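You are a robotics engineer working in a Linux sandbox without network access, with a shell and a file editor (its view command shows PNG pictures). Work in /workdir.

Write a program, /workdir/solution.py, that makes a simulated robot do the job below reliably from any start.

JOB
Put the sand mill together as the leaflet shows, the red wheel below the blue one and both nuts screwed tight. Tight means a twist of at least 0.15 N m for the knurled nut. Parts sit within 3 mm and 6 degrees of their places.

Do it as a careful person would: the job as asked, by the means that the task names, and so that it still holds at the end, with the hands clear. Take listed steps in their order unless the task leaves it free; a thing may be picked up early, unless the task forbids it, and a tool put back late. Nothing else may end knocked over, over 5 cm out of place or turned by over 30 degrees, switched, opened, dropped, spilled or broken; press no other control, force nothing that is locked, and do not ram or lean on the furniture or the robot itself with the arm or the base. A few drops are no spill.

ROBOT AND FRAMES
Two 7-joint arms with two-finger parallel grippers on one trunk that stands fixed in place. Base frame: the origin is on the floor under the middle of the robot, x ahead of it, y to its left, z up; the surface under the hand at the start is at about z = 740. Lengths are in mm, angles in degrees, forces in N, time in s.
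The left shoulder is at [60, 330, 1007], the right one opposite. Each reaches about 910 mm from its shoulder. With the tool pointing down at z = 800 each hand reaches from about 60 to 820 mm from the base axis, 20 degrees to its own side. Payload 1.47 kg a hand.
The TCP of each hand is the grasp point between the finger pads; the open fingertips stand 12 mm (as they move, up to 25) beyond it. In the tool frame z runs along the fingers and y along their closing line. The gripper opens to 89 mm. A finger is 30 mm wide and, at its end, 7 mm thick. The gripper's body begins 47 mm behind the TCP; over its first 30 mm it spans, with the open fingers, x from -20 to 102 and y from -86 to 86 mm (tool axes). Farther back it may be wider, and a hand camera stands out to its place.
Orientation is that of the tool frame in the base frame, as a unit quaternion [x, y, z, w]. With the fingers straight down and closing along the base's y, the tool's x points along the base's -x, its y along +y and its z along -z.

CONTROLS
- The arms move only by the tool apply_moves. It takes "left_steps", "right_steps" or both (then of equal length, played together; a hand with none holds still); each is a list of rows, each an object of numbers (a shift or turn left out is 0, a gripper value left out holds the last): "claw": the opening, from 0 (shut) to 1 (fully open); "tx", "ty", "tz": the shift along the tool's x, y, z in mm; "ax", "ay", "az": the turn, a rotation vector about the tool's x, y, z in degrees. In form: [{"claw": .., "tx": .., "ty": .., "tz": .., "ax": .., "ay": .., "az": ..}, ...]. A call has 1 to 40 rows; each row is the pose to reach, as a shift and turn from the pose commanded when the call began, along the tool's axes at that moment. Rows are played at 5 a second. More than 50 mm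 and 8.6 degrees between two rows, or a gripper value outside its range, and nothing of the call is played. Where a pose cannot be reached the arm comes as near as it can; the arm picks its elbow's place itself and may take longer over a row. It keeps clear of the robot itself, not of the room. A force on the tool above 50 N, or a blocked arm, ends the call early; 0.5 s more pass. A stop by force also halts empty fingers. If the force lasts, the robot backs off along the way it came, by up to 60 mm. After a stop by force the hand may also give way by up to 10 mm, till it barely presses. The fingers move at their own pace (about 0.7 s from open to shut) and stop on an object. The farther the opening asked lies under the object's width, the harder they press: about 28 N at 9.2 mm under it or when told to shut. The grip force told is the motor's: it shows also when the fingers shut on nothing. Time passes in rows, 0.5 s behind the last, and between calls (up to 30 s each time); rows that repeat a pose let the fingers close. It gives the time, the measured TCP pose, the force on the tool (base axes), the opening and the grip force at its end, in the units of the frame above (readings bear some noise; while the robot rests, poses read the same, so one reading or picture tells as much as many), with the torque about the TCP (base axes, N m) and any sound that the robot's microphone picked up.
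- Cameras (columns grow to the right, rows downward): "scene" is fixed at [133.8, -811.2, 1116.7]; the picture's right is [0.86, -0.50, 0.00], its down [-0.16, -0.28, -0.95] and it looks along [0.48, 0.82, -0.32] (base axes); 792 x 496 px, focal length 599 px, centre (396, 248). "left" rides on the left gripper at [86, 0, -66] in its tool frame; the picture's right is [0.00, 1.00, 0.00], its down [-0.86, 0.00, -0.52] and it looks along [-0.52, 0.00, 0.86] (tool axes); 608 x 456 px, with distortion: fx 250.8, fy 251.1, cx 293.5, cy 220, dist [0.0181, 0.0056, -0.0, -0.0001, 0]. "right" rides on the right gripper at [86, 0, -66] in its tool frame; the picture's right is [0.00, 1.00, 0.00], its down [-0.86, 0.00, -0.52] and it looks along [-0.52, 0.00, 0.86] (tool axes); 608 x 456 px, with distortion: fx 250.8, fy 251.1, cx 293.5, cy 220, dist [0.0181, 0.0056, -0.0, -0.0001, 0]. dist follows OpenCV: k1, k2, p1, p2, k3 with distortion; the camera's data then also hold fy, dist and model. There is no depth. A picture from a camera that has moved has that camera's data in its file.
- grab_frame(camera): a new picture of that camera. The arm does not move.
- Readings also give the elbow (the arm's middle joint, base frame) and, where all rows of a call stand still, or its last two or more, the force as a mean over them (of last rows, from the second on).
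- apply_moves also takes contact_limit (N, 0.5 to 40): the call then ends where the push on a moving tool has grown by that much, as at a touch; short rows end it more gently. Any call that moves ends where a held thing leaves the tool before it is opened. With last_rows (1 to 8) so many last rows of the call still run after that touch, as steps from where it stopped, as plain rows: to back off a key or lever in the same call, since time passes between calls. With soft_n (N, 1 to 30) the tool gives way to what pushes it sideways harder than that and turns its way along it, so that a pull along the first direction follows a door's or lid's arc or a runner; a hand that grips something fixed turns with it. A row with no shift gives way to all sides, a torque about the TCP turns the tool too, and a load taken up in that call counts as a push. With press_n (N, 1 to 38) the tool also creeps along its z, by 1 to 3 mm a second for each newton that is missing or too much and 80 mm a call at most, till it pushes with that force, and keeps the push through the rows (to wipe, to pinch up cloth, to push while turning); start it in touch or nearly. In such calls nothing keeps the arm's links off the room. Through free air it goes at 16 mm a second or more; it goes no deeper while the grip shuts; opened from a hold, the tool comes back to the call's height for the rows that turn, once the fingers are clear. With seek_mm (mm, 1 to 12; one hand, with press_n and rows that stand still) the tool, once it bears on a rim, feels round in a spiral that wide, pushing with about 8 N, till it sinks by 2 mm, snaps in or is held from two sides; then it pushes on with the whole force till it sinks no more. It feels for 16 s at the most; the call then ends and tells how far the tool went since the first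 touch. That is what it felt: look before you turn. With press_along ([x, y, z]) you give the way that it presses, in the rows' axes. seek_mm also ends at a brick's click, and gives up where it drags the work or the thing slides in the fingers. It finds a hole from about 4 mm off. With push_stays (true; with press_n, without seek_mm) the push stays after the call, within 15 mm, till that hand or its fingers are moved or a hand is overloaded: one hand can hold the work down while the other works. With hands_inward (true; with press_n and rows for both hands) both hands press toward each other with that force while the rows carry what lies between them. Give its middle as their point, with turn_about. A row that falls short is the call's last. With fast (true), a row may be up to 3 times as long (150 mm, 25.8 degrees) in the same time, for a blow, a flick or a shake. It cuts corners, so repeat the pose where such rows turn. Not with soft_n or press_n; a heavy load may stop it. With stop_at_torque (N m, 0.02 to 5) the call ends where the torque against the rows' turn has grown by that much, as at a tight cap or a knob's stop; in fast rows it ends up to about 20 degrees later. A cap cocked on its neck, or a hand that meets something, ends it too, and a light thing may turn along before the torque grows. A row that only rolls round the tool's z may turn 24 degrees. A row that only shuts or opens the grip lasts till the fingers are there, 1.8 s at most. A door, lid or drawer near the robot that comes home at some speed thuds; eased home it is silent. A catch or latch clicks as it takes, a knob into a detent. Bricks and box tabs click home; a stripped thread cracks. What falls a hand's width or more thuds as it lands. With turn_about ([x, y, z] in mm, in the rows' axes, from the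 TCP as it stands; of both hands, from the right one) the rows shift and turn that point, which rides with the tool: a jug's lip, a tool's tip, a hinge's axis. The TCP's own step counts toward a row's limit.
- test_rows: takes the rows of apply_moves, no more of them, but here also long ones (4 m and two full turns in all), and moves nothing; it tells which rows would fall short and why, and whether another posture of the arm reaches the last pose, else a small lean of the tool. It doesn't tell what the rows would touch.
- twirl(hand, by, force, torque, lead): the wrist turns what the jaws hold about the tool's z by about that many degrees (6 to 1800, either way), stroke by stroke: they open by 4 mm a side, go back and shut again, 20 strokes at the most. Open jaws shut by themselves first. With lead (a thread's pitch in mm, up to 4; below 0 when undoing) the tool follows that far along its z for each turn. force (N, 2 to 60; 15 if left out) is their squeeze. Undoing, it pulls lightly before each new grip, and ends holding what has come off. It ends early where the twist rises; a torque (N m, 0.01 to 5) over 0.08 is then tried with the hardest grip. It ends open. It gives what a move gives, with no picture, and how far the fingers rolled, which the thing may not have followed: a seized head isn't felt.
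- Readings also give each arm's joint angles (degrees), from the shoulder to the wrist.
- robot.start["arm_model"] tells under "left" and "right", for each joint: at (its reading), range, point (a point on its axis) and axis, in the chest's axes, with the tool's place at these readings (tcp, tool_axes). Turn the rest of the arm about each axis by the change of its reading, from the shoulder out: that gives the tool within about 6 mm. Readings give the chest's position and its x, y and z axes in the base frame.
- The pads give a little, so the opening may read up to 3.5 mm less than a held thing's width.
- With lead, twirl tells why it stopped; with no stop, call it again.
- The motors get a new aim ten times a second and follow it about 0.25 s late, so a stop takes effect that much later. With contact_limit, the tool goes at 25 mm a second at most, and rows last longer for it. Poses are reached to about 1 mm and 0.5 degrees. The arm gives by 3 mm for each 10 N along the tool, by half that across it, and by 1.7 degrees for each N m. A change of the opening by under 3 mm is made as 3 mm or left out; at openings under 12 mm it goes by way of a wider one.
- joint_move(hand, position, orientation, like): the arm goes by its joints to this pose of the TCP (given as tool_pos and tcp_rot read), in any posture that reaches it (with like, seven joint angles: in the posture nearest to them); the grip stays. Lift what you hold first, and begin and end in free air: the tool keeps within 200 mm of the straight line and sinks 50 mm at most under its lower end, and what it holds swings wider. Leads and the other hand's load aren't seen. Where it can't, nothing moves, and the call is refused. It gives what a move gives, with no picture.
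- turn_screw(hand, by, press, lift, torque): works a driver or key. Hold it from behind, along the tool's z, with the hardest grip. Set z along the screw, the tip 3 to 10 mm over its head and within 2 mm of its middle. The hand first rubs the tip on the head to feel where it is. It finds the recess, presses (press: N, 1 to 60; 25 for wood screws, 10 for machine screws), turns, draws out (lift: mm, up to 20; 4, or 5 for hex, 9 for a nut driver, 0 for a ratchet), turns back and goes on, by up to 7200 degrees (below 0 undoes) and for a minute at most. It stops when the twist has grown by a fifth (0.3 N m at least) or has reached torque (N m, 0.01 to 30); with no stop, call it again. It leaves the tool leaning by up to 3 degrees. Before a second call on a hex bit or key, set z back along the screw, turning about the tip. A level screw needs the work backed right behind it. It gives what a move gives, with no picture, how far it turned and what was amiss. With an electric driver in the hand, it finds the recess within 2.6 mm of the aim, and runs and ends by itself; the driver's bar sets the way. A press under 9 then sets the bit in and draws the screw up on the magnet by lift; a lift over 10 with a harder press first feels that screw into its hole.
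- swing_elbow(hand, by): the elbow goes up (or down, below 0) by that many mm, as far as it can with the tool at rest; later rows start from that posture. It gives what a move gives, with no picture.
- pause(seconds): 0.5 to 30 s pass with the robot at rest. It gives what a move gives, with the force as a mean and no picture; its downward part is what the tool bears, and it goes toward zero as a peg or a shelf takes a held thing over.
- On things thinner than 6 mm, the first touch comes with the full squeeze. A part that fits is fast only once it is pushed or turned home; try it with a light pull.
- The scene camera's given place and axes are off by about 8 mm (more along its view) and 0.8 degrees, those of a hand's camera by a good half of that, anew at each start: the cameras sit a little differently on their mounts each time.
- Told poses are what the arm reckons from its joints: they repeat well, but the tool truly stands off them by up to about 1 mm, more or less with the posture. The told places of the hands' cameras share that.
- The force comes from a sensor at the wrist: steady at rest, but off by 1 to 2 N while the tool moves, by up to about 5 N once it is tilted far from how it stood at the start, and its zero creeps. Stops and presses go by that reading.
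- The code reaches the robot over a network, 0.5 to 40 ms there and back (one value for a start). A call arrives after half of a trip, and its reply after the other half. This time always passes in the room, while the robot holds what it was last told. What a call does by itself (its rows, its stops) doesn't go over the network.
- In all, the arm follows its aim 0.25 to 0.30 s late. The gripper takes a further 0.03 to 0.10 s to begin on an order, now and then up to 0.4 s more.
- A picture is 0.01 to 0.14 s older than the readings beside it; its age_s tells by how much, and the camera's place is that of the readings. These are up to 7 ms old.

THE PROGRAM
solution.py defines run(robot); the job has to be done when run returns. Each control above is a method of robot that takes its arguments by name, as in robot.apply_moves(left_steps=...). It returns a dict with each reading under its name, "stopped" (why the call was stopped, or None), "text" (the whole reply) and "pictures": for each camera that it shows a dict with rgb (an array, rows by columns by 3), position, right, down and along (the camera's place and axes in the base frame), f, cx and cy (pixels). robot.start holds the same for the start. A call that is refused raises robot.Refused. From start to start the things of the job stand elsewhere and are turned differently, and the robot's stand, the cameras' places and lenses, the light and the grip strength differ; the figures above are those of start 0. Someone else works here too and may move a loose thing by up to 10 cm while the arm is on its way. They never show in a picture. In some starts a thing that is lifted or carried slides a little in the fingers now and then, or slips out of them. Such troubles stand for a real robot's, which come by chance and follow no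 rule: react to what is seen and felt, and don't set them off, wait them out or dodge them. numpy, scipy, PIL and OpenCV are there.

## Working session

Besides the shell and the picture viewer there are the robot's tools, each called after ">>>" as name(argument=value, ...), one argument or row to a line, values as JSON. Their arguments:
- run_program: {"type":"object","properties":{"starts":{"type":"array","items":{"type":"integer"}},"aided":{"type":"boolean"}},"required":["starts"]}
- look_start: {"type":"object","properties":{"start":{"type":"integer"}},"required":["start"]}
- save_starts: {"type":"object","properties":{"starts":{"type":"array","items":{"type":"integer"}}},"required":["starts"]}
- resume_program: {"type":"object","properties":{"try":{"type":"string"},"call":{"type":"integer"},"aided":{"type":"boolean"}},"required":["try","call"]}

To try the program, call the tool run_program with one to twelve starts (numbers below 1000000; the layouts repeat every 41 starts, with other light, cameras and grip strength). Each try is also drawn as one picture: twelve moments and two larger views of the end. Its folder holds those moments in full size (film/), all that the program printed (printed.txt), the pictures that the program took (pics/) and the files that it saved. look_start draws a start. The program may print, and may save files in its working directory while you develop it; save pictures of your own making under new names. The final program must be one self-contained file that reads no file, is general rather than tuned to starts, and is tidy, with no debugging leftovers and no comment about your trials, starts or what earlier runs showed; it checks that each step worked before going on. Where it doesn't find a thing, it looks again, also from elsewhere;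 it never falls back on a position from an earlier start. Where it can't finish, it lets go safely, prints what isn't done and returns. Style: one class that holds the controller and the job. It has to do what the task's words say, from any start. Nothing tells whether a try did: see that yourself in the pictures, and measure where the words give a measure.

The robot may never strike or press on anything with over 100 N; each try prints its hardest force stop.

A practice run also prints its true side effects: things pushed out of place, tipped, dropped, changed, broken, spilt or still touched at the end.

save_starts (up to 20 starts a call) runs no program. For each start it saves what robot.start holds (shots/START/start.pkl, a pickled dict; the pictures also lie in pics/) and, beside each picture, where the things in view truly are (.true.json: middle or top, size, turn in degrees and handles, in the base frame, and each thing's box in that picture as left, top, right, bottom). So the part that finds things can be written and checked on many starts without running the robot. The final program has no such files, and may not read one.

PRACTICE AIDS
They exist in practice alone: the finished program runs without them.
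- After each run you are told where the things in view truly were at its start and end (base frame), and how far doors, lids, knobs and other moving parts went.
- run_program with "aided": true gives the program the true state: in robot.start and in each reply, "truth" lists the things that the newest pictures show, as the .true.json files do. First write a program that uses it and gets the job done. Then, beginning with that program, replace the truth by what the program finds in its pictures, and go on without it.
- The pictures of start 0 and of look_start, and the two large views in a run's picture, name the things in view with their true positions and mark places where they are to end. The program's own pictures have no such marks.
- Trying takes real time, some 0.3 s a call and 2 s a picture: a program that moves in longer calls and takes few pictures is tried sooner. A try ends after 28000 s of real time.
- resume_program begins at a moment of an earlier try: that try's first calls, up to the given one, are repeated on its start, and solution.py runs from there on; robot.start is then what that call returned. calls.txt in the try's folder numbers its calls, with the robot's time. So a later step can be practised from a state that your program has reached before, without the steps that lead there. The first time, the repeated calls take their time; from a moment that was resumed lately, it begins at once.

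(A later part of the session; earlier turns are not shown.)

```bash
cd /workdir && cat build.sh && wc -l src/*.py && cat src/50_job.py
```

```text
#!/bin/bash
# build.sh [final] : concatenates src into solution.py; "final" strips the lines marked "# dev"
cd /workdir
if [ "$1" = final ]; then cat src/*.py | grep -v '# dev$' > solution.py
else cat src/*.py dev/devrun.py $1 > solution.py; fi
python -c "import ast;ast.parse(open('/workdir/solution.py').read())" && wc -l solution.py
  240 src/10_geom.py
  128 src/15_arm.py
  367 src/20_vision.py
  112 src/30_parts.py
  184 src/40_plans.py
  484 src/50_job.py
 1515 total
# ---------------------------------------------------------------- the controller and the job

PARKED = (300, 500, 1090, -50)  # x, y, z and yaw of the left hand; the right hand's are mirrored
SURVEYS = (((400, 400, 1070, -20), (540, 400, 1070, -70), (620, 220, 1070, -40), (590, 110, 1070, 20), (420, 130, 1070, 0)),
           ((340, 470, 1100, 70), (560, 500, 1060, 120), (630, 300, 1070, 180), (560, 30, 1070, 110), (350, 60, 1090, 150)))
LEAD_IN = 5.0  # how far a nut sinks over its stud before the thread takes
TIGHT = 0.25  # N m


def require(condition, trouble):
    if not condition:
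        raise RuntimeError(trouble)


class SandMill:
    def __init__(self, robot):
        self.robot = robot
        self.state = dict(robot.start)
        self.kit = make_kit()
        self.arms = {hand: make_arm(robot.start, hand) for hand in HANDS}
        self.aim = {hand: self.tool(hand) for hand in HANDS}
        self.fix = {hand: np.zeros(6) for hand in HANDS}
        self.fixtures = [(shape(block((200, -900, TABLE), (1200, 900, 1010))), EYE)]  # until the table has been seen
        self.ground = None
        self.poses = {}
        self.seated = []
        self.tight = []
        self.held = None
        self.setbacks = 0

    def kind(self, name):
        return self.kit[name.split()[0]]

    def seat(self, name):
        return self.poses["base"] @ STEPS[name][0]

    def obstacles(self, *left_out):
        return self.fixtures + [(self.kind(name).form, T) for name, T in self.poses.items() if name not in left_out]

    def set_mill(self, T):
        self.poses["base"] = pose((*T[:2, 3], self.poses["base"][2, 3]), (0, 0, yaw_of(T)))
        self.poses.update({name: self.seat(name) for name in self.seated})

    # ------------------------------------------------------------ moving

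    def call(self, control, **arguments):
        self.state.update(getattr(self.robot, control)(**arguments))
        log_call(self, control, arguments)  # dev
        held = self.held
        if held and self.opening(held.hand) < held.hold.width - 4.5:
            self.held, self.aim = None, {hand: self.tool(hand) for hand in HANDS}
            raise RuntimeError(f"the {held.name} has slipped out of the fingers")
        return self.state["stopped"]

    def tool(self, hand):
        return pose(self.state[hand + "_tool_pos"], Rotation.from_quat(self.state[hand + "_tcp_rot"]).as_rotvec(degrees=True))

    def opening(self, hand):
        return float(np.clip(round(self.state[hand + "_grip_width"]), 0, FULLY_OPEN))

    def spot(self, hand, x, y, z, yaw):
        side = self.arms[hand].side
        return pose((x, side * y, z), (0, 0, side * yaw)) @ DOWN

    def play(self, hand, poses, opening=None, **options):
        """Leads a hand through the poses, one a row. Returns why it was stopped, if it was."""
        steps = inv(self.aim[hand]) @ np.array(poses)
        rows = [dict(zip(("tx", "ty", "tz", "ax", "ay", "az"), map(float, values))) for values in np.c_[steps[:, :3, 3], turn_of(steps)]]
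        if opening is not None:
            rows[0]["claw"] = float(np.clip(opening / FULLY_OPEN, 0, 1))
        stopped = self.call("apply_moves", **{hand + "_steps": rows}, **options)
        self.aim[hand] = poses[-1]
        log_miss(self, hand)  # dev
        if stopped or "press_n" in options or norm((self.tool(hand) - self.aim[hand])[:3, 3]) > 1.3:
            self.aim[hand] = self.tool(hand)
        snap(self)  # dev
        return stopped

    def move(self, hand, goal, reach=12.0, **options):
        return self.play(hand, line(self.aim[hand], goal, reach), **options)

    def press(self, hand, poses, force):
        """Leads a hand through the poses while it presses straight down."""
        self.play(hand, poses, press_n=force, press_along=(-self.aim[hand][2, :3]).tolist())

    def jaws(self, hand, opening):
        self.play(hand, [self.aim[hand]] * 2, opening)

    def swing(self, hand, goal):
        """Goes straight by the joints to a pose, into the posture that the plans are made for."""
        q = inverse(self.arms[hand], goal[None])[0][0]
        stopped = self.call("joint_move", hand=hand, position=goal[:3, 3].tolist(),
                            orientation=Rotation.from_matrix(goal[:3, :3]).as_quat().tolist(), like=q.tolist())
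        self.aim[hand] = self.tool(hand) if stopped else goal
        log_miss(self, hand)  # dev
        require(not stopped, stopped)

    def go(self, hand, goal):
        """Takes a hand, with what it holds, round all things to a pose."""
        balls = gripper(self.opening(hand))
        if self.held and self.held.hand == hand:
            cloud = put(inv(self.held.hold.tool), self.kind(self.held.name).form.cloud)
            balls = np.vstack([balls, np.c_[cloud, np.ones(len(cloud))]])
        for margin in (20, 9, 3):
            stops = route(self.arms[hand], self.aim[hand], self.state[hand + "_joint angles"], goal, balls, self.obstacles(), margin)
            if stops is not None:
                for stop in stops:
                    self.swing(hand, stop)
                return
        raise RuntimeError(f"the {hand} hand has no free way")

    def park(self, hand):
        if norm((self.aim[hand] - self.spot(hand, *PARKED))[:3, 3]) > 10:
            self.go(hand, self.spot(hand, *PARKED))

    def travel(self, hand, goal):
        """Like go, once the other hand has made way."""
        self.park(HANDS[hand == HANDS[0]])
        self.go(hand, goal)

    def wake(self):
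        for hand in HANDS:
            self.move(hand, shifted(self.aim[hand], UP * max(1100 - self.aim[hand][2, 3], 0)), 30, opening=FULLY_OPEN)
            self.swing(hand, self.spot(hand, *PARKED))

    # ------------------------------------------------------------ looking

    def look(self, hand):
        picture = self.robot.grab_frame(camera=hand)["pictures"][hand]
        view = make_view(picture, hand, self.tool(hand)[:3, 3], self.opening(hand), self.fix[hand])
        log_view(self, picture, view)  # dev
        return view

    def free_hands(self):
        return [hand for hand in HANDS if not (self.held and self.held.hand == hand)]

    def survey(self, stops):
        """Pictures of the whole table."""
        views = []
        for hand in self.free_hands():
            for stop in stops:
                self.travel(hand, self.spot(hand, *stop))
                views.append(self.look(hand))
        return views

    def study(self, hand, point, away, leans=(0, -20, 20)):
        """Pictures of a point from up to three sides, with the tool so far away."""
        poses = np.array([pose(point, (0, 0, yaw)) @ rot_y(lean) @ pose((0, 0, away)) @ DOWN for lean in leans for yaw in range(0, 360, 20)])
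        q, strain = inverse(self.arms[hand], poses)
        usable = (strain < 0.6) & (room(self.arms[hand], q, gripper(self.opening(hand)), self.obstacles()).min(1) > 20)
        poses, rolls, views = poses[usable], q[usable, 6], []
        if len(poses):
            for k in sorted({np.abs(rolls - roll).argmin() for roll in (-120, 0, 120)}, key=lambda k: -self.arms[hand].side * rolls[k]):
                self.travel(hand, poses[k])
                views.append(self.look(hand))
        return views

    def adjust(self, hand, views, guesses, stages):
        """Finds how a hand's camera sits on its mount. Of several guesses at the things in view, the best one is returned."""
        views = [view for view in views if view.hand == hand]
        self.fix[hand], poses, share = max((calibrate(guess, views, self.fix[hand], stages) for guess in guesses), key=lambda found: found[2])
        for view in views:
            set_camera(view, self.fix[hand])
        log("adjust", hand, self.fix[hand], p6(poses[0]), share)  # dev
        return poses

    def find_scene(self, views):
        """Finds the base, the rack with the sides and the leaflet, and sets the cameras right by them. Tells if it did."""
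        base, rack = self.kit["base"], self.kit["rack"]
        B, sure = search(base, views, [])
        log("found base", sure)  # dev
        if sure < 0.15:
            return False
        for hand in HANDS:
            B, = self.adjust(hand, views, [[(base, B @ turn)] for turn in spun((0, 90, 180, 270))], (20,) + COARSE + FINE)
        R, sure = search(rack, views, [(base.form, B)])
        log("found rack", sure)  # dev
        if sure < 0.25:
            return False
        for hand in HANDS:
            B, R = self.adjust(hand, views, [[(base, B), (rack, R)]], FINE)
        fixtures = [(form, R) for form in make_fixtures()]
        leaflet = find_leaflet(views, fixtures + [(base.form, B), (rack.form, R)])
        if leaflet:
            self.fixtures = fixtures + [leaflet]
            self.poses = {"base": B, "side 1": R @ RACK_SLOTS[0], "side 2": R @ RACK_SLOTS[1]}
        return bool(leaflet)

    def find_parts(self, views, supports):
        """Seeks the parts whose places aren't known, at rest at about these heights over the table. Tells if all are known."""
        for name in SOUGHT:
            if name not in self.poses and not (self.held and self.held.name == name):
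                T, sure = max((search(self.kind(name), views, self.obstacles(), TABLE + support) for support in supports), key=lambda found: found[1])
                log("found", name, T is not None and p6(T), sure)  # dev
                if sure > 0.35:
                    self.poses[name] = T
        return len(self.poses) + bool(self.held) > len(STEPS)

    def explore(self):
        views = []
        for stops in SURVEYS:
            views += self.survey(stops)
            if (self.poses or self.find_scene(views)) and self.find_parts(views, (0, 18)):
                break
        require(self.poses, "the base, the sides or the leaflet can't be made out")
        self.ground = cv2.convexHull(np.vstack([put(T, form.cloud)[:, :2] for form, T in self.obstacles()]).astype(np.float32))
        for hand in HANDS[::-1]:
            views += self.study(hand, self.poses["base"][:3, 3], 105)
            self.poses["base"], = self.adjust(hand, views, [[(self.kit["base"], self.poses["base"])]], FINE)

    def sight_mill(self, views, hiding=()):
        """Sets the mill's pose to what the views show. Tells whether it shows near where it was."""
        start = self.poses["base"]
        pairs = [(name, view, self.obstacles(name) + list(hiding)) for name in ["base"] + self.seated for view in views]

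        def sights(x):
            moved = start @ pose(x[:3], x[3:]) @ inv(start)
            return [(self.kind(name), moved @ self.poses[name], view, view.pose, others) for name, view, others in pairs]

        x, share = fit(sights, (5, 5, 0.3, 0.05, 0.05, 3), FINE)
        if share < 0.8:
            x, share = max((x, share), fit(sights, (15, 15, 0.3, 0.05, 0.05, 10), COARSE + FINE), key=lambda found: found[1])
        log("  mill", x, share)  # dev
        if share > 0.55:
            self.set_mill(start @ pose(x[:3], x[3:]))
        return share > 0.55

    def sight_seat(self, name, view, hiding):
        """The pose of a part's seat, going by the parts that bear it."""
        require(self.sight_mill([view], hiding), "the mill isn't where it was")
        seat, shifts = self.seat(name), []
        for bearer in STEPS[name][1]:
            T, share = refine(self.kind(bearer), self.poses[bearer], [view], self.obstacles(bearer) + hiding, SEATED, FINE)
            log("  bearer", bearer, (T @ inv(self.poses[bearer]) @ seat - seat)[:3, 3], share)  # dev
            if share > 0.6:
                shifts.append((T @ inv(self.poses[bearer]) @ seat - seat)[:3, 3])
        return shifted(seat, np.mean(shifts or [0], 0))

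    def sight_grip(self, view):
        """Sets the hold to how the part sits between the pads in a view. Returns the part's shape and pose."""
        kind, hold = self.kind(self.held.name), self.held.hold
        T, share = follow(kind, view.tool @ inv(hold.tool), [view], [], GRIPPED, SLID, view.tool)
        log("  grip", p6(inv(view.tool) @ T @ hold.tool), share)  # dev
        hold.tool = inv(T) @ view.tool
        return kind.form, T

    def sight_seated(self, name, views):
        """Tells whether a part sits in its seat; if it shows elsewhere, it counts as loose again."""
        kind, seat = self.kind(name), self.seat(name)
        T, share = follow(kind, seat, views, self.obstacles(name), SEATED, LOOSE)
        shift = norm(middle_of(kind, T) - middle_of(kind, seat))
        turn = angle_between(T[:3, 2], seat[:3, 2]) if kind.round else norm(turn_of(T @ inv(seat)))
        log("  placed", name, middle_of(kind, T) - middle_of(kind, seat), turn, share)  # dev
        if share > 0.5 and (shift > 3 or turn > 5):
            self.seated.remove(name)
            self.poses[name] = T
        return name in self.seated

    def find_mill(self, views):
        """Finds the mill anew, wherever it stands."""
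        base, before = self.kit["base"], self.poses["base"]
        B, _ = search(base, views, self.fixtures)
        if B is not None:
            near = showing(base, B, views, self.fixtures)
            self.set_mill(max((refine(base, B @ turn, near, [], FLAT) for turn in spun((0, 90, 180, 270))), key=lambda found: found[1])[0])
            if self.sight_mill(near):
                return True
        self.set_mill(before)
        return False

    def review(self):
        """Looks over the table again, till the mill and all loose parts are found."""
        views = []
        for stops in SURVEYS:
            views += self.survey(stops)
            if not (self.sight_mill(showing(self.kit["base"], self.poses["base"], views, self.fixtures)) or self.find_mill(views)):
                continue
            for name in [name for name in self.poses if name in STEPS and name not in self.seated]:
                kind, T = self.kind(name), self.poses.pop(name)
                near = showing(kind, T, views, self.obstacles())
                T, share = refine(kind, T, near, self.obstacles(), NEAR, FINE)
                log("review", name, share, sureness(kind, T, share, near, self.obstacles()))  # dev
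                if not near or (share > 0.6 and sureness(kind, T, share, near, self.obstacles()) > 0.2):
                    self.poses[name] = T
            if self.find_parts(views, (0, 18)):
                return
        self.find_parts(views, range(20, 220, 25))

    # ------------------------------------------------------------ handling

    def way_for(self, name, aside=()):
        """The next leg of a part's way to its seat, or to a free place away from the shapes `aside`."""
        kind, others = self.kind(name), self.obstacles(name)
        start = self.aim[self.held.hand] @ inv(self.held.hold.tool) if self.held else self.poses[name]
        whim = min(self.setbacks, 3)
        leg = None if aside else plan(self.arms, kind, start, self.seat(name), [], others, self.held, whim)
        for rests in (kind.rests[:1], kind.rests):
            if leg is None or leg.effort > 16:
                stops = table_stops(kind, rests, self.ground, others + list(aside))
                leg = plan(self.arms, kind, start, None if aside else self.seat(name), stops, others, self.held, whim)
        require(leg, f"no hand can bring the {name} to its seat")
        log("plan", name, leg.hand, leg.effort, p6(leg.start @ leg.hold.tool), p6(leg.end @ leg.hold.tool), leg.seated)  # dev
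        return leg

    def take(self, name, leg):
        kind, hand, hold = self.kind(name), leg.hand, leg.hold
        if self.opening(hand) > hold.width + TAKING:
            self.jaws(hand, hold.width + TAKING)
        self.travel(hand, standoff(leg.start @ hold.tool, False))
        T, share = follow(kind, leg.start, [self.look(hand)], self.obstacles(name), NEAR, NEAR)
        log("  sight", p6(T)[:3] - p6(leg.start)[:3], turn_of(T @ inv(leg.start)), share)  # dev
        require(share > 0.55, f"the {name} isn't where it was")
        self.poses[name] = T
        if norm((T - leg.start)[:3, 3]) > 6:
            return
        self.move(hand, standoff(T @ hold.tool, False), opening=hold.width + TAKING)
        require(not self.move(hand, T @ hold.tool, 30, contact_limit=6), f"something is in the way of the {name}")
        self.jaws(hand, hold.width - 11)
        require(abs(self.state[hand + "_grip_width"] - hold.width) < 3, f"the {name} isn't between the pads")
        self.held = Record(name=name, hand=hand, hold=Record(**vars(hold)))
        del self.poses[name]
        stopped = self.move(hand, shifted(self.aim[hand], (kind.entry + LIFT) * UP))
        require(not stopped, stopped)
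        self.sight_grip(self.look(hand))

    def release(self, T):
        """Lets go of the held part, which has the pose T, and draws back."""
        hand, width = self.held.hand, self.held.hold.width
        self.poses[self.held.name], self.held = T, None
        self.jaws(hand, width + LETTING_GO)
        self.draw_back(hand)

    def draw_back(self, hand):
        goal = standoff(self.aim[hand], True)
        for _ in range(2):
            if norm((goal - self.aim[hand])[:3, 3]) > 2:
                self.move(hand, goal)

    def set_down(self, leg):
        hand, hold = leg.hand, self.held.hold
        self.travel(hand, shifted(leg.end @ hold.tool, LIFT * UP))
        self.sight_grip(self.look(hand))
        self.move(hand, shifted(leg.end @ hold.tool, 8 * UP))
        self.move(hand, shifted(leg.end @ hold.tool, -4 * UP), 3, contact_limit=4)
        require((self.tool(hand) - leg.end @ hold.tool)[2, 3] < 4, f"something lies where the {self.held.name} was to be set down")
        self.release(leg.end)

    def mount(self, name, leg):
        """Brings the held part over its seat, lines it up by sight, and lowers it in."""
        kind, hand, hold = self.kind(name), leg.hand, self.held.hold
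        twin = inv(self.seat(name)) @ leg.end
        self.travel(hand, shifted(leg.end @ hold.tool, (kind.entry + LIFT) * UP))
        for _ in range(4):
            view = self.look(hand)
            seat = self.sight_seat(name, view, [self.sight_grip(view)]) @ twin
            over = shifted(seat @ hold.tool, (kind.entry + 6) * UP)
            log("  off", (over - view.tool)[:3, 3], turn_of(over @ inv(view.tool)))  # dev
            if norm((over - view.tool)[:3, 3]) < 2:
                break
            self.move(hand, shifted(over, UP * max(view.tool[2, 3] - over[2, 3], 0) * (norm((over - view.tool)[:2, 3]) > 5)))
        home = shifted(seat @ hold.tool, (kind.entry - LEAD_IN) * kind.screwed * UP)
        self.play(hand, np.r_[[over], line(over, shifted(home, -4 * UP), 3)], contact_limit=6)
        for radius in (2, 3.5):
            log("  short", (self.tool(hand) - home)[2, 3])  # dev
            if (self.tool(hand) - home)[2, 3] > 2.2:
                self.press(hand, [shifted(self.aim[hand], step) for step in spiral(radius)], 6)
        if (self.tool(hand) - home)[2, 3] > 2.2:
            self.move(hand, shifted(self.aim[hand], UP * (over[2, 3] + 10 - self.aim[hand][2, 3])))
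            raise RuntimeError(f"the {name} doesn't go home")
        if kind.screwed:
            self.poses[name], self.held = seat, None
            self.seated.append(name)
            self.screw(name, hand)
        else:
            self.release(seat)
            self.seated.append(name)
        view = self.look(hand)
        require(self.sight_mill([view]) and self.sight_seated(name, [view]), f"the {name} doesn't sit right")

    def screw(self, name, hand):
        """Turns a nut that is between the fingers till it is tight, and draws back."""
        for _ in range(5):
            stopped = self.call("twirl", hand=hand, by=1800, force=15, lead=1.0, torque=TIGHT)
            self.aim[hand] = self.tool(hand)
            if stopped:
                break
        if stopped and "torque asked for" in stopped:
            self.tight.append(name)
        self.draw_back(hand)

    def fetch_base(self):
        """Draws the base nearer if its seats lie out of reach; what lies in its way is first put aside. Tells if it had to."""
        base, B = self.kit["base"], self.poses["base"]
        if strain_at(self.arms, self.kit, B[None])[0] < 1:
            return False
        loose = {name: (self.kind(name).form, T) for name, T in self.poses.items() if name != "base"}
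        shift = workplace(self.arms, self.kit, B, self.ground, self.fixtures, loose.values())
        require(shift is not None, "there is no place for the base within reach")
        log("shift", shift)  # dev
        for name, thing in loose.items():
            if clearance(lane(base, B, shift), [thing]).min() < 6:
                aside = [(base.form, shifted(B, share * shift)) for share in (0.5, 1)]
                self.take(name, self.way_for(name, aside))
                if self.held:
                    self.set_down(self.way_for(name, aside))
                return True
        grasp = hook(self.arms, B, shift, self.obstacles("base"))
        require(grasp, "no hand reaches the base")
        hand, tool = grasp
        self.jaws(hand, HOOK)
        self.travel(hand, standoff(tool, True))
        require(self.sight_mill([self.look(hand)]), "the base isn't where it was")
        tool = self.poses["base"] @ inv(B) @ tool
        self.move(hand, standoff(tool, True))
        self.move(hand, shifted(tool, -4 * UP), 4, contact_limit=4)
        require((self.tool(hand) - tool)[2, 3] < 1.5, "the fingers have missed the base's recess")
        self.move(hand, shifted(self.aim[hand], 1.2 * UP))
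        start = self.aim[hand]
        self.move(hand, shifted(start, shift + 8 * unit(shift)), 8, contact_limit=12)
        self.set_mill(shifted(self.poses["base"], (self.aim[hand] - start)[:3, 3] - 8 * unit(shift)))
        self.move(hand, shifted(self.aim[hand], -4 * unit(shift)))
        self.move(hand, shifted(self.aim[hand], 60 * UP))
        require(self.sight_mill([self.look(hand)]), "the base hasn't followed the hand")
        return True

    # ------------------------------------------------------------ the job

    def inspect(self):
        """Looks at the finished mill from several sides."""
        point = put(self.poses["base"], (0, 0, 130))
        hand = min(HANDS, key=lambda hand: norm(point - self.arms[hand].points[0]))
        views = self.study(hand, point, 170, (50, -50, 35, -35))
        require(self.sight_mill(views), "the mill isn't where it was")
        for name in STEPS:
            require(self.sight_seated(name, views), f"the {name} doesn't sit right")

    def advance(self):
        """Does the next thing that is to be done. Tells whether the mill is finished."""
        name = self.held.name if self.held else next((name for name in STEPS if name not in self.seated), None)
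        if name is None:
            self.inspect()
            return True
        if self.held:
            leg = self.way_for(name)
            self.mount(name, leg) if leg.seated else self.set_down(leg)
        elif self.seated or not self.fetch_base():
            require(name in self.poses, f"the {name} can't be found")
            self.take(name, self.way_for(name))
        return False

    def recover(self):
        """Gets the hands clear after a setback and looks at everything anew."""
        for hand in self.free_hands():
            if self.aim[hand][2, 3] < 1050:
                self.aim[hand] = self.tool(hand)
                self.jaws(hand, self.opening(hand) + LETTING_GO)
                self.draw_back(hand)
        self.review()

    def build(self):
        self.wake()
        self.explore()
        self.work()

    def work(self):
        troubled = False
        while self.setbacks < 6:
            try:
                if troubled:
                    troubled = False
                    self.recover()
                if self.advance():
                    break
            except (RuntimeError, self.robot.Refused) as trouble:
                print("Setback:", trouble)
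                log("SETBACK", trouble)  # dev
                self.setbacks, troubled = self.setbacks + 1, True
        for hand in HANDS:
            self.park(hand)
        print("Seated:", len(self.seated), self.tight)


def run(robot):
    SandMill(robot).build()
```

```bash
cd /workdir && cat src/30_parts.py src/40_plans.py
```

```text
# ---------------------------------------------------------------- the kit

RACK_SLOTS = (rot_z(-90), pose((0, 70, 0)) @ rot_z(-90))

STEPS = {  # in the leaflet's order: each part's seat in the mill's frame, and the parts that bear it
    "tub": (pose((0, -10.5, -5)), ()),
    "side 1": (pose((-41.5, -0.5, 0)), ()),
    "side 2": (pose((41.5, -0.5, 0)), ()),
    "red wheel": (pose((0, -30, 62)) @ rot_y(90), ("side 1", "side 2")),
    "blue wheel": (pose((0, 13, 122)) @ rot_y(90), ("side 1", "side 2")),
    "bridge": (pose((0, 17.5, 165)), ("side 1", "side 2")),
    "nut 1": (pose((-41.5, 36.5, 175)), ("bridge",)),
    "nut 2": (pose((41.5, 36.5, 175)), ("bridge",)),
    "funnel": (pose((0, 2.5, 161)), ("bridge",)),
    "sieve": (pose((0, 2.5, 214)), ("funnel",))}

SOUGHT = ("red wheel", "blue wheel", "tub", "bridge", "funnel", "sieve", "side 1", "side 2", "nut 1", "nut 2")  # the plainest first


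def make_kind(colours, solids, rests=(EYE,), holds=(), twins=(EYE,), entry=0.0, period=360, ways=1, level=False, screwed=False):
    """A kind of part.

    It `rests` on the table in these ways, most often in the first; `holds` are grips on it; `twins` turn it into
    itself; it goes `entry` deep into its seat. Its outline repeats after `period`, and may be mistaken in so many
    `ways`. A `level` part always stands upright, and a `screwed` one is seated by turning the upright tool.
    """
    form = shape(*solids)
    rests = [shifted(rest, -put(rest, form.centre) * (1, 1, 0) - UP * put(rest, form.edges[:, :3])[:, 2].min()) for rest in rests]
    return Record(colours=colours, form=form, rests=rests, holds=list(holds), twins=np.array(twins), entry=entry,
                  period=period, ways=ways, level=level, screwed=screwed, round=solids[0].span is None)


def pinches(at, width, leans, flips=(0,), cost=0.0):
    """Grips across the y axis of the frame `at`, leaning about it, in which the pads reach down to its origin."""
    holds = []
    for lean in leans:
        inset = np.clip(lean * 8 / 30, -8, 8)
        rise = 7 * np.cos(np.radians(lean)) + (15 - abs(inset)) * abs(np.sin(np.radians(lean)))
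        tool = at @ pose((0, 0, rise)) @ rot_y(lean) @ pose((-inset, 0, fingertip(width) - 7)) @ DOWN
        holds += [Record(tool=tool @ rot_z(flip), width=width, cost=cost) for flip in flips]
    return holds


def side_solids(at=EYE):
    def slot(y, top, bottom):
        return [(y + 7.5, top), (y + 3.5, top - 8), (y + 3.5, bottom), (y - 3.5, bottom), (y - 3.5, top - 8), (y - 7.5, top)]

    def tenon(front, rear):
        return [(front, 0), (front, -13), (front + 2, -15), (rear - 2, -15), (rear, -13), (rear, 0)]

    outline = ([(-53.5, 0)] + tenon(-42, -26) + tenon(8, 44) + [(53.5, 0), (53.5, 165)] + slot(13.5, 165, 119)
               + [(-11.5, 165), (-11.5, 80)] + slot(-29.5, 80, 59) + [(-53.5, 80)])
    return [solid([outline], (-6, 6), at @ rot_z(90) @ rot_x(90), creases=(0, 1)),
            turned((0, 165), (3, 165), (3, 185), (2, 186), (0, 186), at=at @ pose((0, 37, 0)))]


def make_kit():
    """The kinds of parts by name, and under "rack" both sides as they stand in it."""
    def height(z):
        return pose((0, 0, z))

    slots = [oblong(12.2, length, at=(x, y)) for x in (-41.5, 41.5) for y, length in ((25.5, 36.2), (-34.5, 16.2))]
    holes = [circle(3.4, (-41.5, 19), 16), circle(3.4, (41.5, 19), 16), circle(9.2, (0, -15))]
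    half_wheel = [(0, 52), (3, 52), (3, 34.5), (4.4, 34.5), (8, 31), (8, 16), (27.8, 16), (27.8, 13.5), (26, 13.5)]
    painted, any_yaw, both = ("teal", "wood", "yellow", "orange"), spun(range(0, 360, 15)), (0, 180)
    slight, steep = (0, -10, 10, -20, 20, -32, 32), (-45, 45, -60, 60)
    kit = {
        "base": make_kind(
            ("wood",), [solid([oblong(150, 155, 12.5), oblong(55.4, 55.4, at=(0, -10.5))] + slots, (-22, 0), creases=(1,)),
                        block((-52, -50, -22), (52, 50, -16)), block((-29, -40, -22), (29, 19, -5))], period=90, level=True),
        "rack": make_kind(painted, side_solids(RACK_SLOTS[0]) + side_solids(RACK_SLOTS[1]), ways=3, level=True),
        "side": make_kind(
            painted, side_solids(), (rot_y(90), rot_y(-90)),
            pinches(pose((0, 18, 138)) @ rot_z(90), 12, slight, both), entry=15, ways=2),
        "tub": make_kind(
            ("green",), [solid([oblong(54, 54, 5.5), oblong(49, 49, 3)], (1.2, 29.4), creases=(1,), rounded=True),
                         solid([oblong(49.5, 49.5, 3)], (0, 2.5))],
            (EYE, rot_y(90), rot_y(180)), pinches(height(10), 54, slight + steep), spun(range(0, 360, 90)), entry=5),
        "bridge": make_kind(
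            ("orange",), [solid([oblong(110, 58, 7.3)] + holes, (0, 10), creases=(0, 1))], (EYE,),
            pinches(height(-3), 58, slight, both) + pinches(height(1.8), 58, slight, both, 1.0), entry=21, ways=2),
        "nut": make_kind(
            ("black",), [turned((0, 0), (7.2, 0), (7.2, 3), (12.4, 3), (12.4, 13), (0, 13))], (EYE, rot_y(90), rot_y(180)),
            pinches(height(2), 25.5, slight), any_yaw, entry=11, screwed=True),
        "funnel": make_kind(
            ("yellow",), [turned((0, 0), (7.1, 0), (8.6, 2), (8.6, 14), (13.8, 14), (13.8, 18), (10.6, 18), (27.4, 48),
                                 (27.4, 62), (24.6, 62), (24.6, 49), (0, 14))],
            (EYE, rot_y(69), rot_y(180)), pinches(height(44), 55, slight + steep), any_yaw, entry=14),
        "sieve": make_kind(
            ("purple",), [turned((0, 0), (22.8, 0), (24.4, 9), (29, 9), (29, 21), (26, 21), (21, 3), (0, 3))], (EYE, rot_y(180)),
            pinches(height(10), 58, slight), any_yaw, entry=9)}
    rolls = spun(range(0, 360, 5))
    for colour, entry in (("red", 21), ("blue", 46)):
        kit[colour] = make_kind(
            (colour,), [turned(*half_wheel, *[(r, -z) for r, z in half_wheel[::-1]])], (rot_y(90),),
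            pinches(frame((10.5, 0, 0), [(0, 1, 0), (0, 0, 1), (1, 0, 0)]), 32, (0,)), np.r_[rolls, rolls @ rot_x(180)],
            entry=entry, period=180, ways=3)
    paint = np.array([(0, y, z) for y in (-46, -20, -4, 24, 47) for z in (32, 58, 85, 112, 142) if y > -10 or z < 60])
    kit["side"].form.core = paint
    kit["rack"].form.core = np.vstack([put(slot, paint) for slot in RACK_SLOTS])
    kit["rack"].rests = [pose((0, -35, 22))]
    return kit


def make_fixtures():
    """The rack, the wheels' cradle and the bridge's stand, in the frame of the rack."""
    return [shape(block((-74, -38, -22), (85, 110, -16)), block((-62, -22, -22), (58, 92, -0.5))),
            shape(block((-260, -16, -22), (-100, 104, -16)), block((-250, 0, -22), (-110, 8, 23)), block((-250, 82, -22), (-110, 90, 23))),
            shape(block((-112, -570, -22), (-32, -345, -16)), block((-94, -557, -22), (-50, -513, 0)),
                  block((-107, -440, -22), (-37, -430, -4.5)), block((-107, -370, -22), (-37, -360, -4.5)))]


# ---------------------------------------------------------------- plans

TAKING, LETTING_GO = 14, 7  # by how much the jaws stand wider than a part
LIFT = 20.0  # how far a part is lifted, beyond its entry, before it is carried
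HOOK = 32.0  # the opening at which the fingers fit into the base's recess


def standoff(T, seated):
    """Where the open hand waits, before it takes a part at this tool pose or after it has let go of it."""
    return backed(T, 35 if seated else 55)


def spiral(radius):
    """Level shifts that wind outward to this radius and come back to the middle."""
    shares = np.linspace(0, 1, 36) ** 0.7
    return np.r_[radius * shares[:, None] * np.c_[np.cos(19 * shares), np.sin(19 * shares), 0 * shares], np.zeros((3, 3))]


def effort(arm, kind, T, holds, others, seated):
    """For each hold on a part at pose T: how hard it is for the arm (infinite if it can't be), and the part's easiest twin."""
    twins = T @ kind.twins
    tools = twins[:, None] @ np.array([hold.tool for hold in holds])
    tilt = angle_between(tools[..., :3, 2], -UP)
    cost = np.where(tilt < (4 if seated and kind.screwed else 72), (tilt / 35) ** 2 + [hold.cost for hold in holds], np.inf)
    widths = np.broadcast_to([hold.width for hold in holds], cost.shape)
    spare = LETTING_GO if seated else TAKING
    stations = ((tools, 0, others), (tools, spare, others + [(kind.form, T)]),
                (standoff(tools, seated), spare, others), (shifted(tools, (kind.entry + LIFT) * UP), 0, others))
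    for width in np.unique(widths):
        for poses, wider, obstacles in stations:
            live = np.isfinite(cost) & (widths == width)
            if live.any():
                q, strain = inverse(arm, poses[live])
                gaps = room(arm, q, gripper(min(width + wider, FULLY_OPEN)), obstacles)
                cramp = 0.3 * norm(np.maximum(1 - gaps / 6, 0)) + 0.2 * np.maximum(1 - gaps[:, PADS:].min(1) / 25, 0)
                cost[live] += np.where(gaps.min(1) > 0.7, strain / 2 + cramp, np.inf)
    return cost.min(0), twins[cost.argmin(0)]


def plan(arms, kind, start, seat, stops, others, held, whim):
    """The first leg of the easiest way for a part from pose `start` to its seat, if need be by way of stops on the table.

    With no seat, any stop is the goal. `whim` lets chance choose among ways that are nearly as easy.
    Returns the whole way's effort, the hand and the hold, the part's poses (as twins) at the leg's two ends and
    whether the leg ends in the seat; None if there is no way.
    """
    holds = kind.holds + ([held.hold] if held else [])
    poses = [start] + stops + ([] if seat is None else [seat])
    tables = [[effort(arms[hand], kind, T, holds, others, T is seat) for hand in HANDS] for T in poses]
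    cost = np.array([[table[0] for table in row] for row in tables]) + whim * np.random.random((len(poses), 2, len(holds)))
    if held:
        cost[:, :, -1] += np.where(np.arange(2) == HANDS.index(held.hand), 0, np.inf)
        cost[0, :, :-1], cost[0, HANDS.index(held.hand), -1] = np.inf, 0
    legs = (cost[:, None] + cost).reshape(len(poses), len(poses), -1) + 4
    if held:
        legs[1:, 1:, len(holds) - 1::len(holds)] = np.inf
    goals = range(1, len(poses)) if seat is None else [len(poses) - 1]
    total, before, _ = dijkstra(legs.min(2), indices=goals, return_predecessors=True, min_only=True)
    if np.isinf(total[0]):
        return None
    end = before[0]
    side, k = divmod(legs[0, end].argmin(), len(holds))
    return Record(effort=total[0], hand=HANDS[side], hold=holds[k], start=tables[0][side][1][k], end=tables[end][side][1][k],
                  seated=poses[end] is seat)


def table_grid(ground):
    """Points on the table, of which only the part within the outline `ground` is known."""
    grid = np.array([(x, y, TABLE) for x in np.arange(300, 800, 10.0) for y in np.arange(-400, 400, 10.0)])
    return grid, np.array([cv2.pointPolygonTest(ground, tuple(point[:2]), True) for point in grid])


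def table_stops(kind, rests, ground, others):
    """Poses in which a part could be set down, on a few free places that both hands reach."""
    grid, inside = table_grid(ground)
    gaps = np.minimum(clearance(grid + 4 * UP, others, 110.0), clearance(grid + 45 * UP, others, 110.0))
    worth = np.where((inside > 0) & (gaps > kind.form.radius + 12), gaps - 0.15 * norm((grid - (470, 0, TABLE)) * (1, 1.5, 0)), -np.inf)
    stops = []
    for _ in range(3):
        if np.isfinite(worth.max()):
            place = grid[worth.argmax()]
            worth[norm(grid - place) < 90] = -np.inf
            for rest in rests:
                yaws = (0,) if kind.round and abs(rest[2, 2]) > 0.99 else range(0, 360, 40) if kind.period == 360 else range(0, 180, 30)
                stops += [shifted(turn @ rest, place) for turn in spun(yaws)]
    return stops


def strain_at(arms, kit, bases):
    """How strained the arms would be over the highest seats that allow no lean, for each of these poses of the base."""
    def strain(hand, name):
        kind = kit[name.split()[0]]
        seats = shifted(bases @ STEPS[name][0], (kind.entry + LIFT + 15) * UP)
        return np.min([inverse(arms[hand], seats @ kind.holds[0].tool @ turn)[1] for turn in spun((0, 180))], 0)

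    return np.max([strain("left", name) for name in ("side 1", "side 2")]
                  + [np.minimum(*(strain(hand, name) for hand in HANDS)) for name in ("nut 1", "nut 2")], 0)


def lane(base, B, shift):
    """Points round the foot of the base all along a shift."""
    foot = put(B, np.c_[thinned(base.form.edges[:, :2], 12), np.full(len(thinned(base.form.edges[:, :2], 12)), -19)])
    return (foot + np.linspace(0, shift, int(norm(shift) / 25) + 2)[:, None]).reshape(-1, 3)


def workplace(arms, kit, B, ground, fixtures, loose):
    """The shortest shift of the base that brings all seats within reach and has fewest loose parts in its way, or None."""
    grid, inside = table_grid(ground)
    shifts = (grid - B[:3, 3]) * (1, 1, 0)
    shifts = shifts[(norm(shifts) < 200) & (inside > 20)]
    strain = strain_at(arms, kit, shifted(np.tile(B, (len(shifts), 1, 1)), shifts))
    cost = norm(shifts) + 60 * strain
    best = (np.inf, None)
    for k in np.argsort(cost):
        if cost[k] >= best[0]:
            break
        points = lane(kit["base"], B, shifts[k])
        start = min(clearance(lane(kit["base"], B, 0 * shifts[k]), fixtures).min() - 1, 8)
        if clearance(points, fixtures).min() > start:
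            total = cost[k] + 40 * sum(clearance(points, [thing]).min() < 6 for thing in loose)
            best = min(best, (total, shifts[k]), key=lambda pair: pair[0])
    return best[1]


def hook(arms, B, shift, others):
    """The hand and the tool's pose with which to draw the base by its recess along a shift, or None."""
    balls, best = gripper(HOOK), (np.inf, None)
    for hand, arm in arms.items():
        about = np.cross(unit((B[:3, 3] - arm.points[0]) * (1, 1, 0)), UP)
        leans = np.repeat((0, 8, 16, 24), 4)
        tools = np.array([pose(turn=lean * about) @ rot_z(yaw_of(B) + 90 * k) @ DOWN for k, lean in enumerate(leans)])
        tips = tools[:, :3, 2] * fingertip(HOOK)
        tips[:, 2] = (placed(balls, tools)[..., 2] - balls[:, 3]).min(1)
        tools = shifted(tools, put(B @ STEPS["tub"][0], (0, 0, 1)) - tips)
        cost = (leans / 12) ** 2
        for poses in (tools, standoff(tools, True), shifted(tools, shift / 2), shifted(tools, shift)):
            q, strain = inverse(arm, poses)
            cost = cost + np.where(room(arm, q, balls, others).min(1) > 8, strain, np.inf)
        best = min(best, (cost.min(), (hand, tools[cost.argmin()])), key=lambda pair: pair[0])
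    return best[1]


def route(arm, start, q_start, goal, balls, obstacles, margin):
    """Poses that lead clear of everything to the goal: the shortest way by the joints over poses in free air, or None."""
    nodes = [start, goal]
    for end in (start, goal):
        inward = unit((arm.points[0] - end[:3, 3]) * (1, 1, 0))
        nodes += [shifted(end, up * UP + back * inward) for up in (40, 90, 150, 220, 300) for back in (0, 70, 170)]
        nodes += [backed(end, by) for by in (60, 130)]
    nodes += [pose((x, arm.side * y, 1150), (0, 0, yaw)) @ DOWN for x, y in ((350, 430), (400, 100)) for yaw in (-90, 90, 180)]
    nodes = np.array(nodes)
    q, strain = inverse(arm, nodes)
    if np.isinf(strain[1]):
        return None
    q[0], strain[0] = q_start, 0
    nodes, q = nodes[np.isfinite(strain)], q[np.isfinite(strain)]

    def free(q):
        """The tool's places, and its clearance from the things and its height over the table."""
        T = forward(arm, q)[0]
        return T[:, :3, 3], np.c_[room(arm, q, balls, obstacles).min(1), (placed(balls, T)[..., 2] - balls[:, 3]).min(1) - TABLE]

    ends, spare = free(q[:2])
    lengths = np.abs(q[:, None] - q) @ (1, 1, 1, 1, 0.6, 0.6, 0.3) + 6
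    clear = set()
    while True:
        total, before = dijkstra(lengths, indices=1, return_predecessors=True)
        if np.isinf(total[0]):
            return None
        path = [0]
        while path[-1] != 1:
            path.append(before[path[-1]])
        for a, b in (leg for leg in zip(path, path[1:]) if leg not in clear):
            places, gaps = free(sweep(arm, q[a], q[b]))
            need = np.minimum((spare - 2 + 0.3 * norm(places[:, None] - ends)[..., None]).min(1), (margin, 75))
            if (norm(places - np.linspace(places[0], places[-1], len(places))).max() > 150
                    or places[:, 2].min() < places[[0, -1], 2].min() - 35 or (gaps < need).any()):
                lengths[a, b] = lengths[b, a] = np.inf
                break
            clear.add((a, b))
        else:
            return nodes[path[1:]]
```

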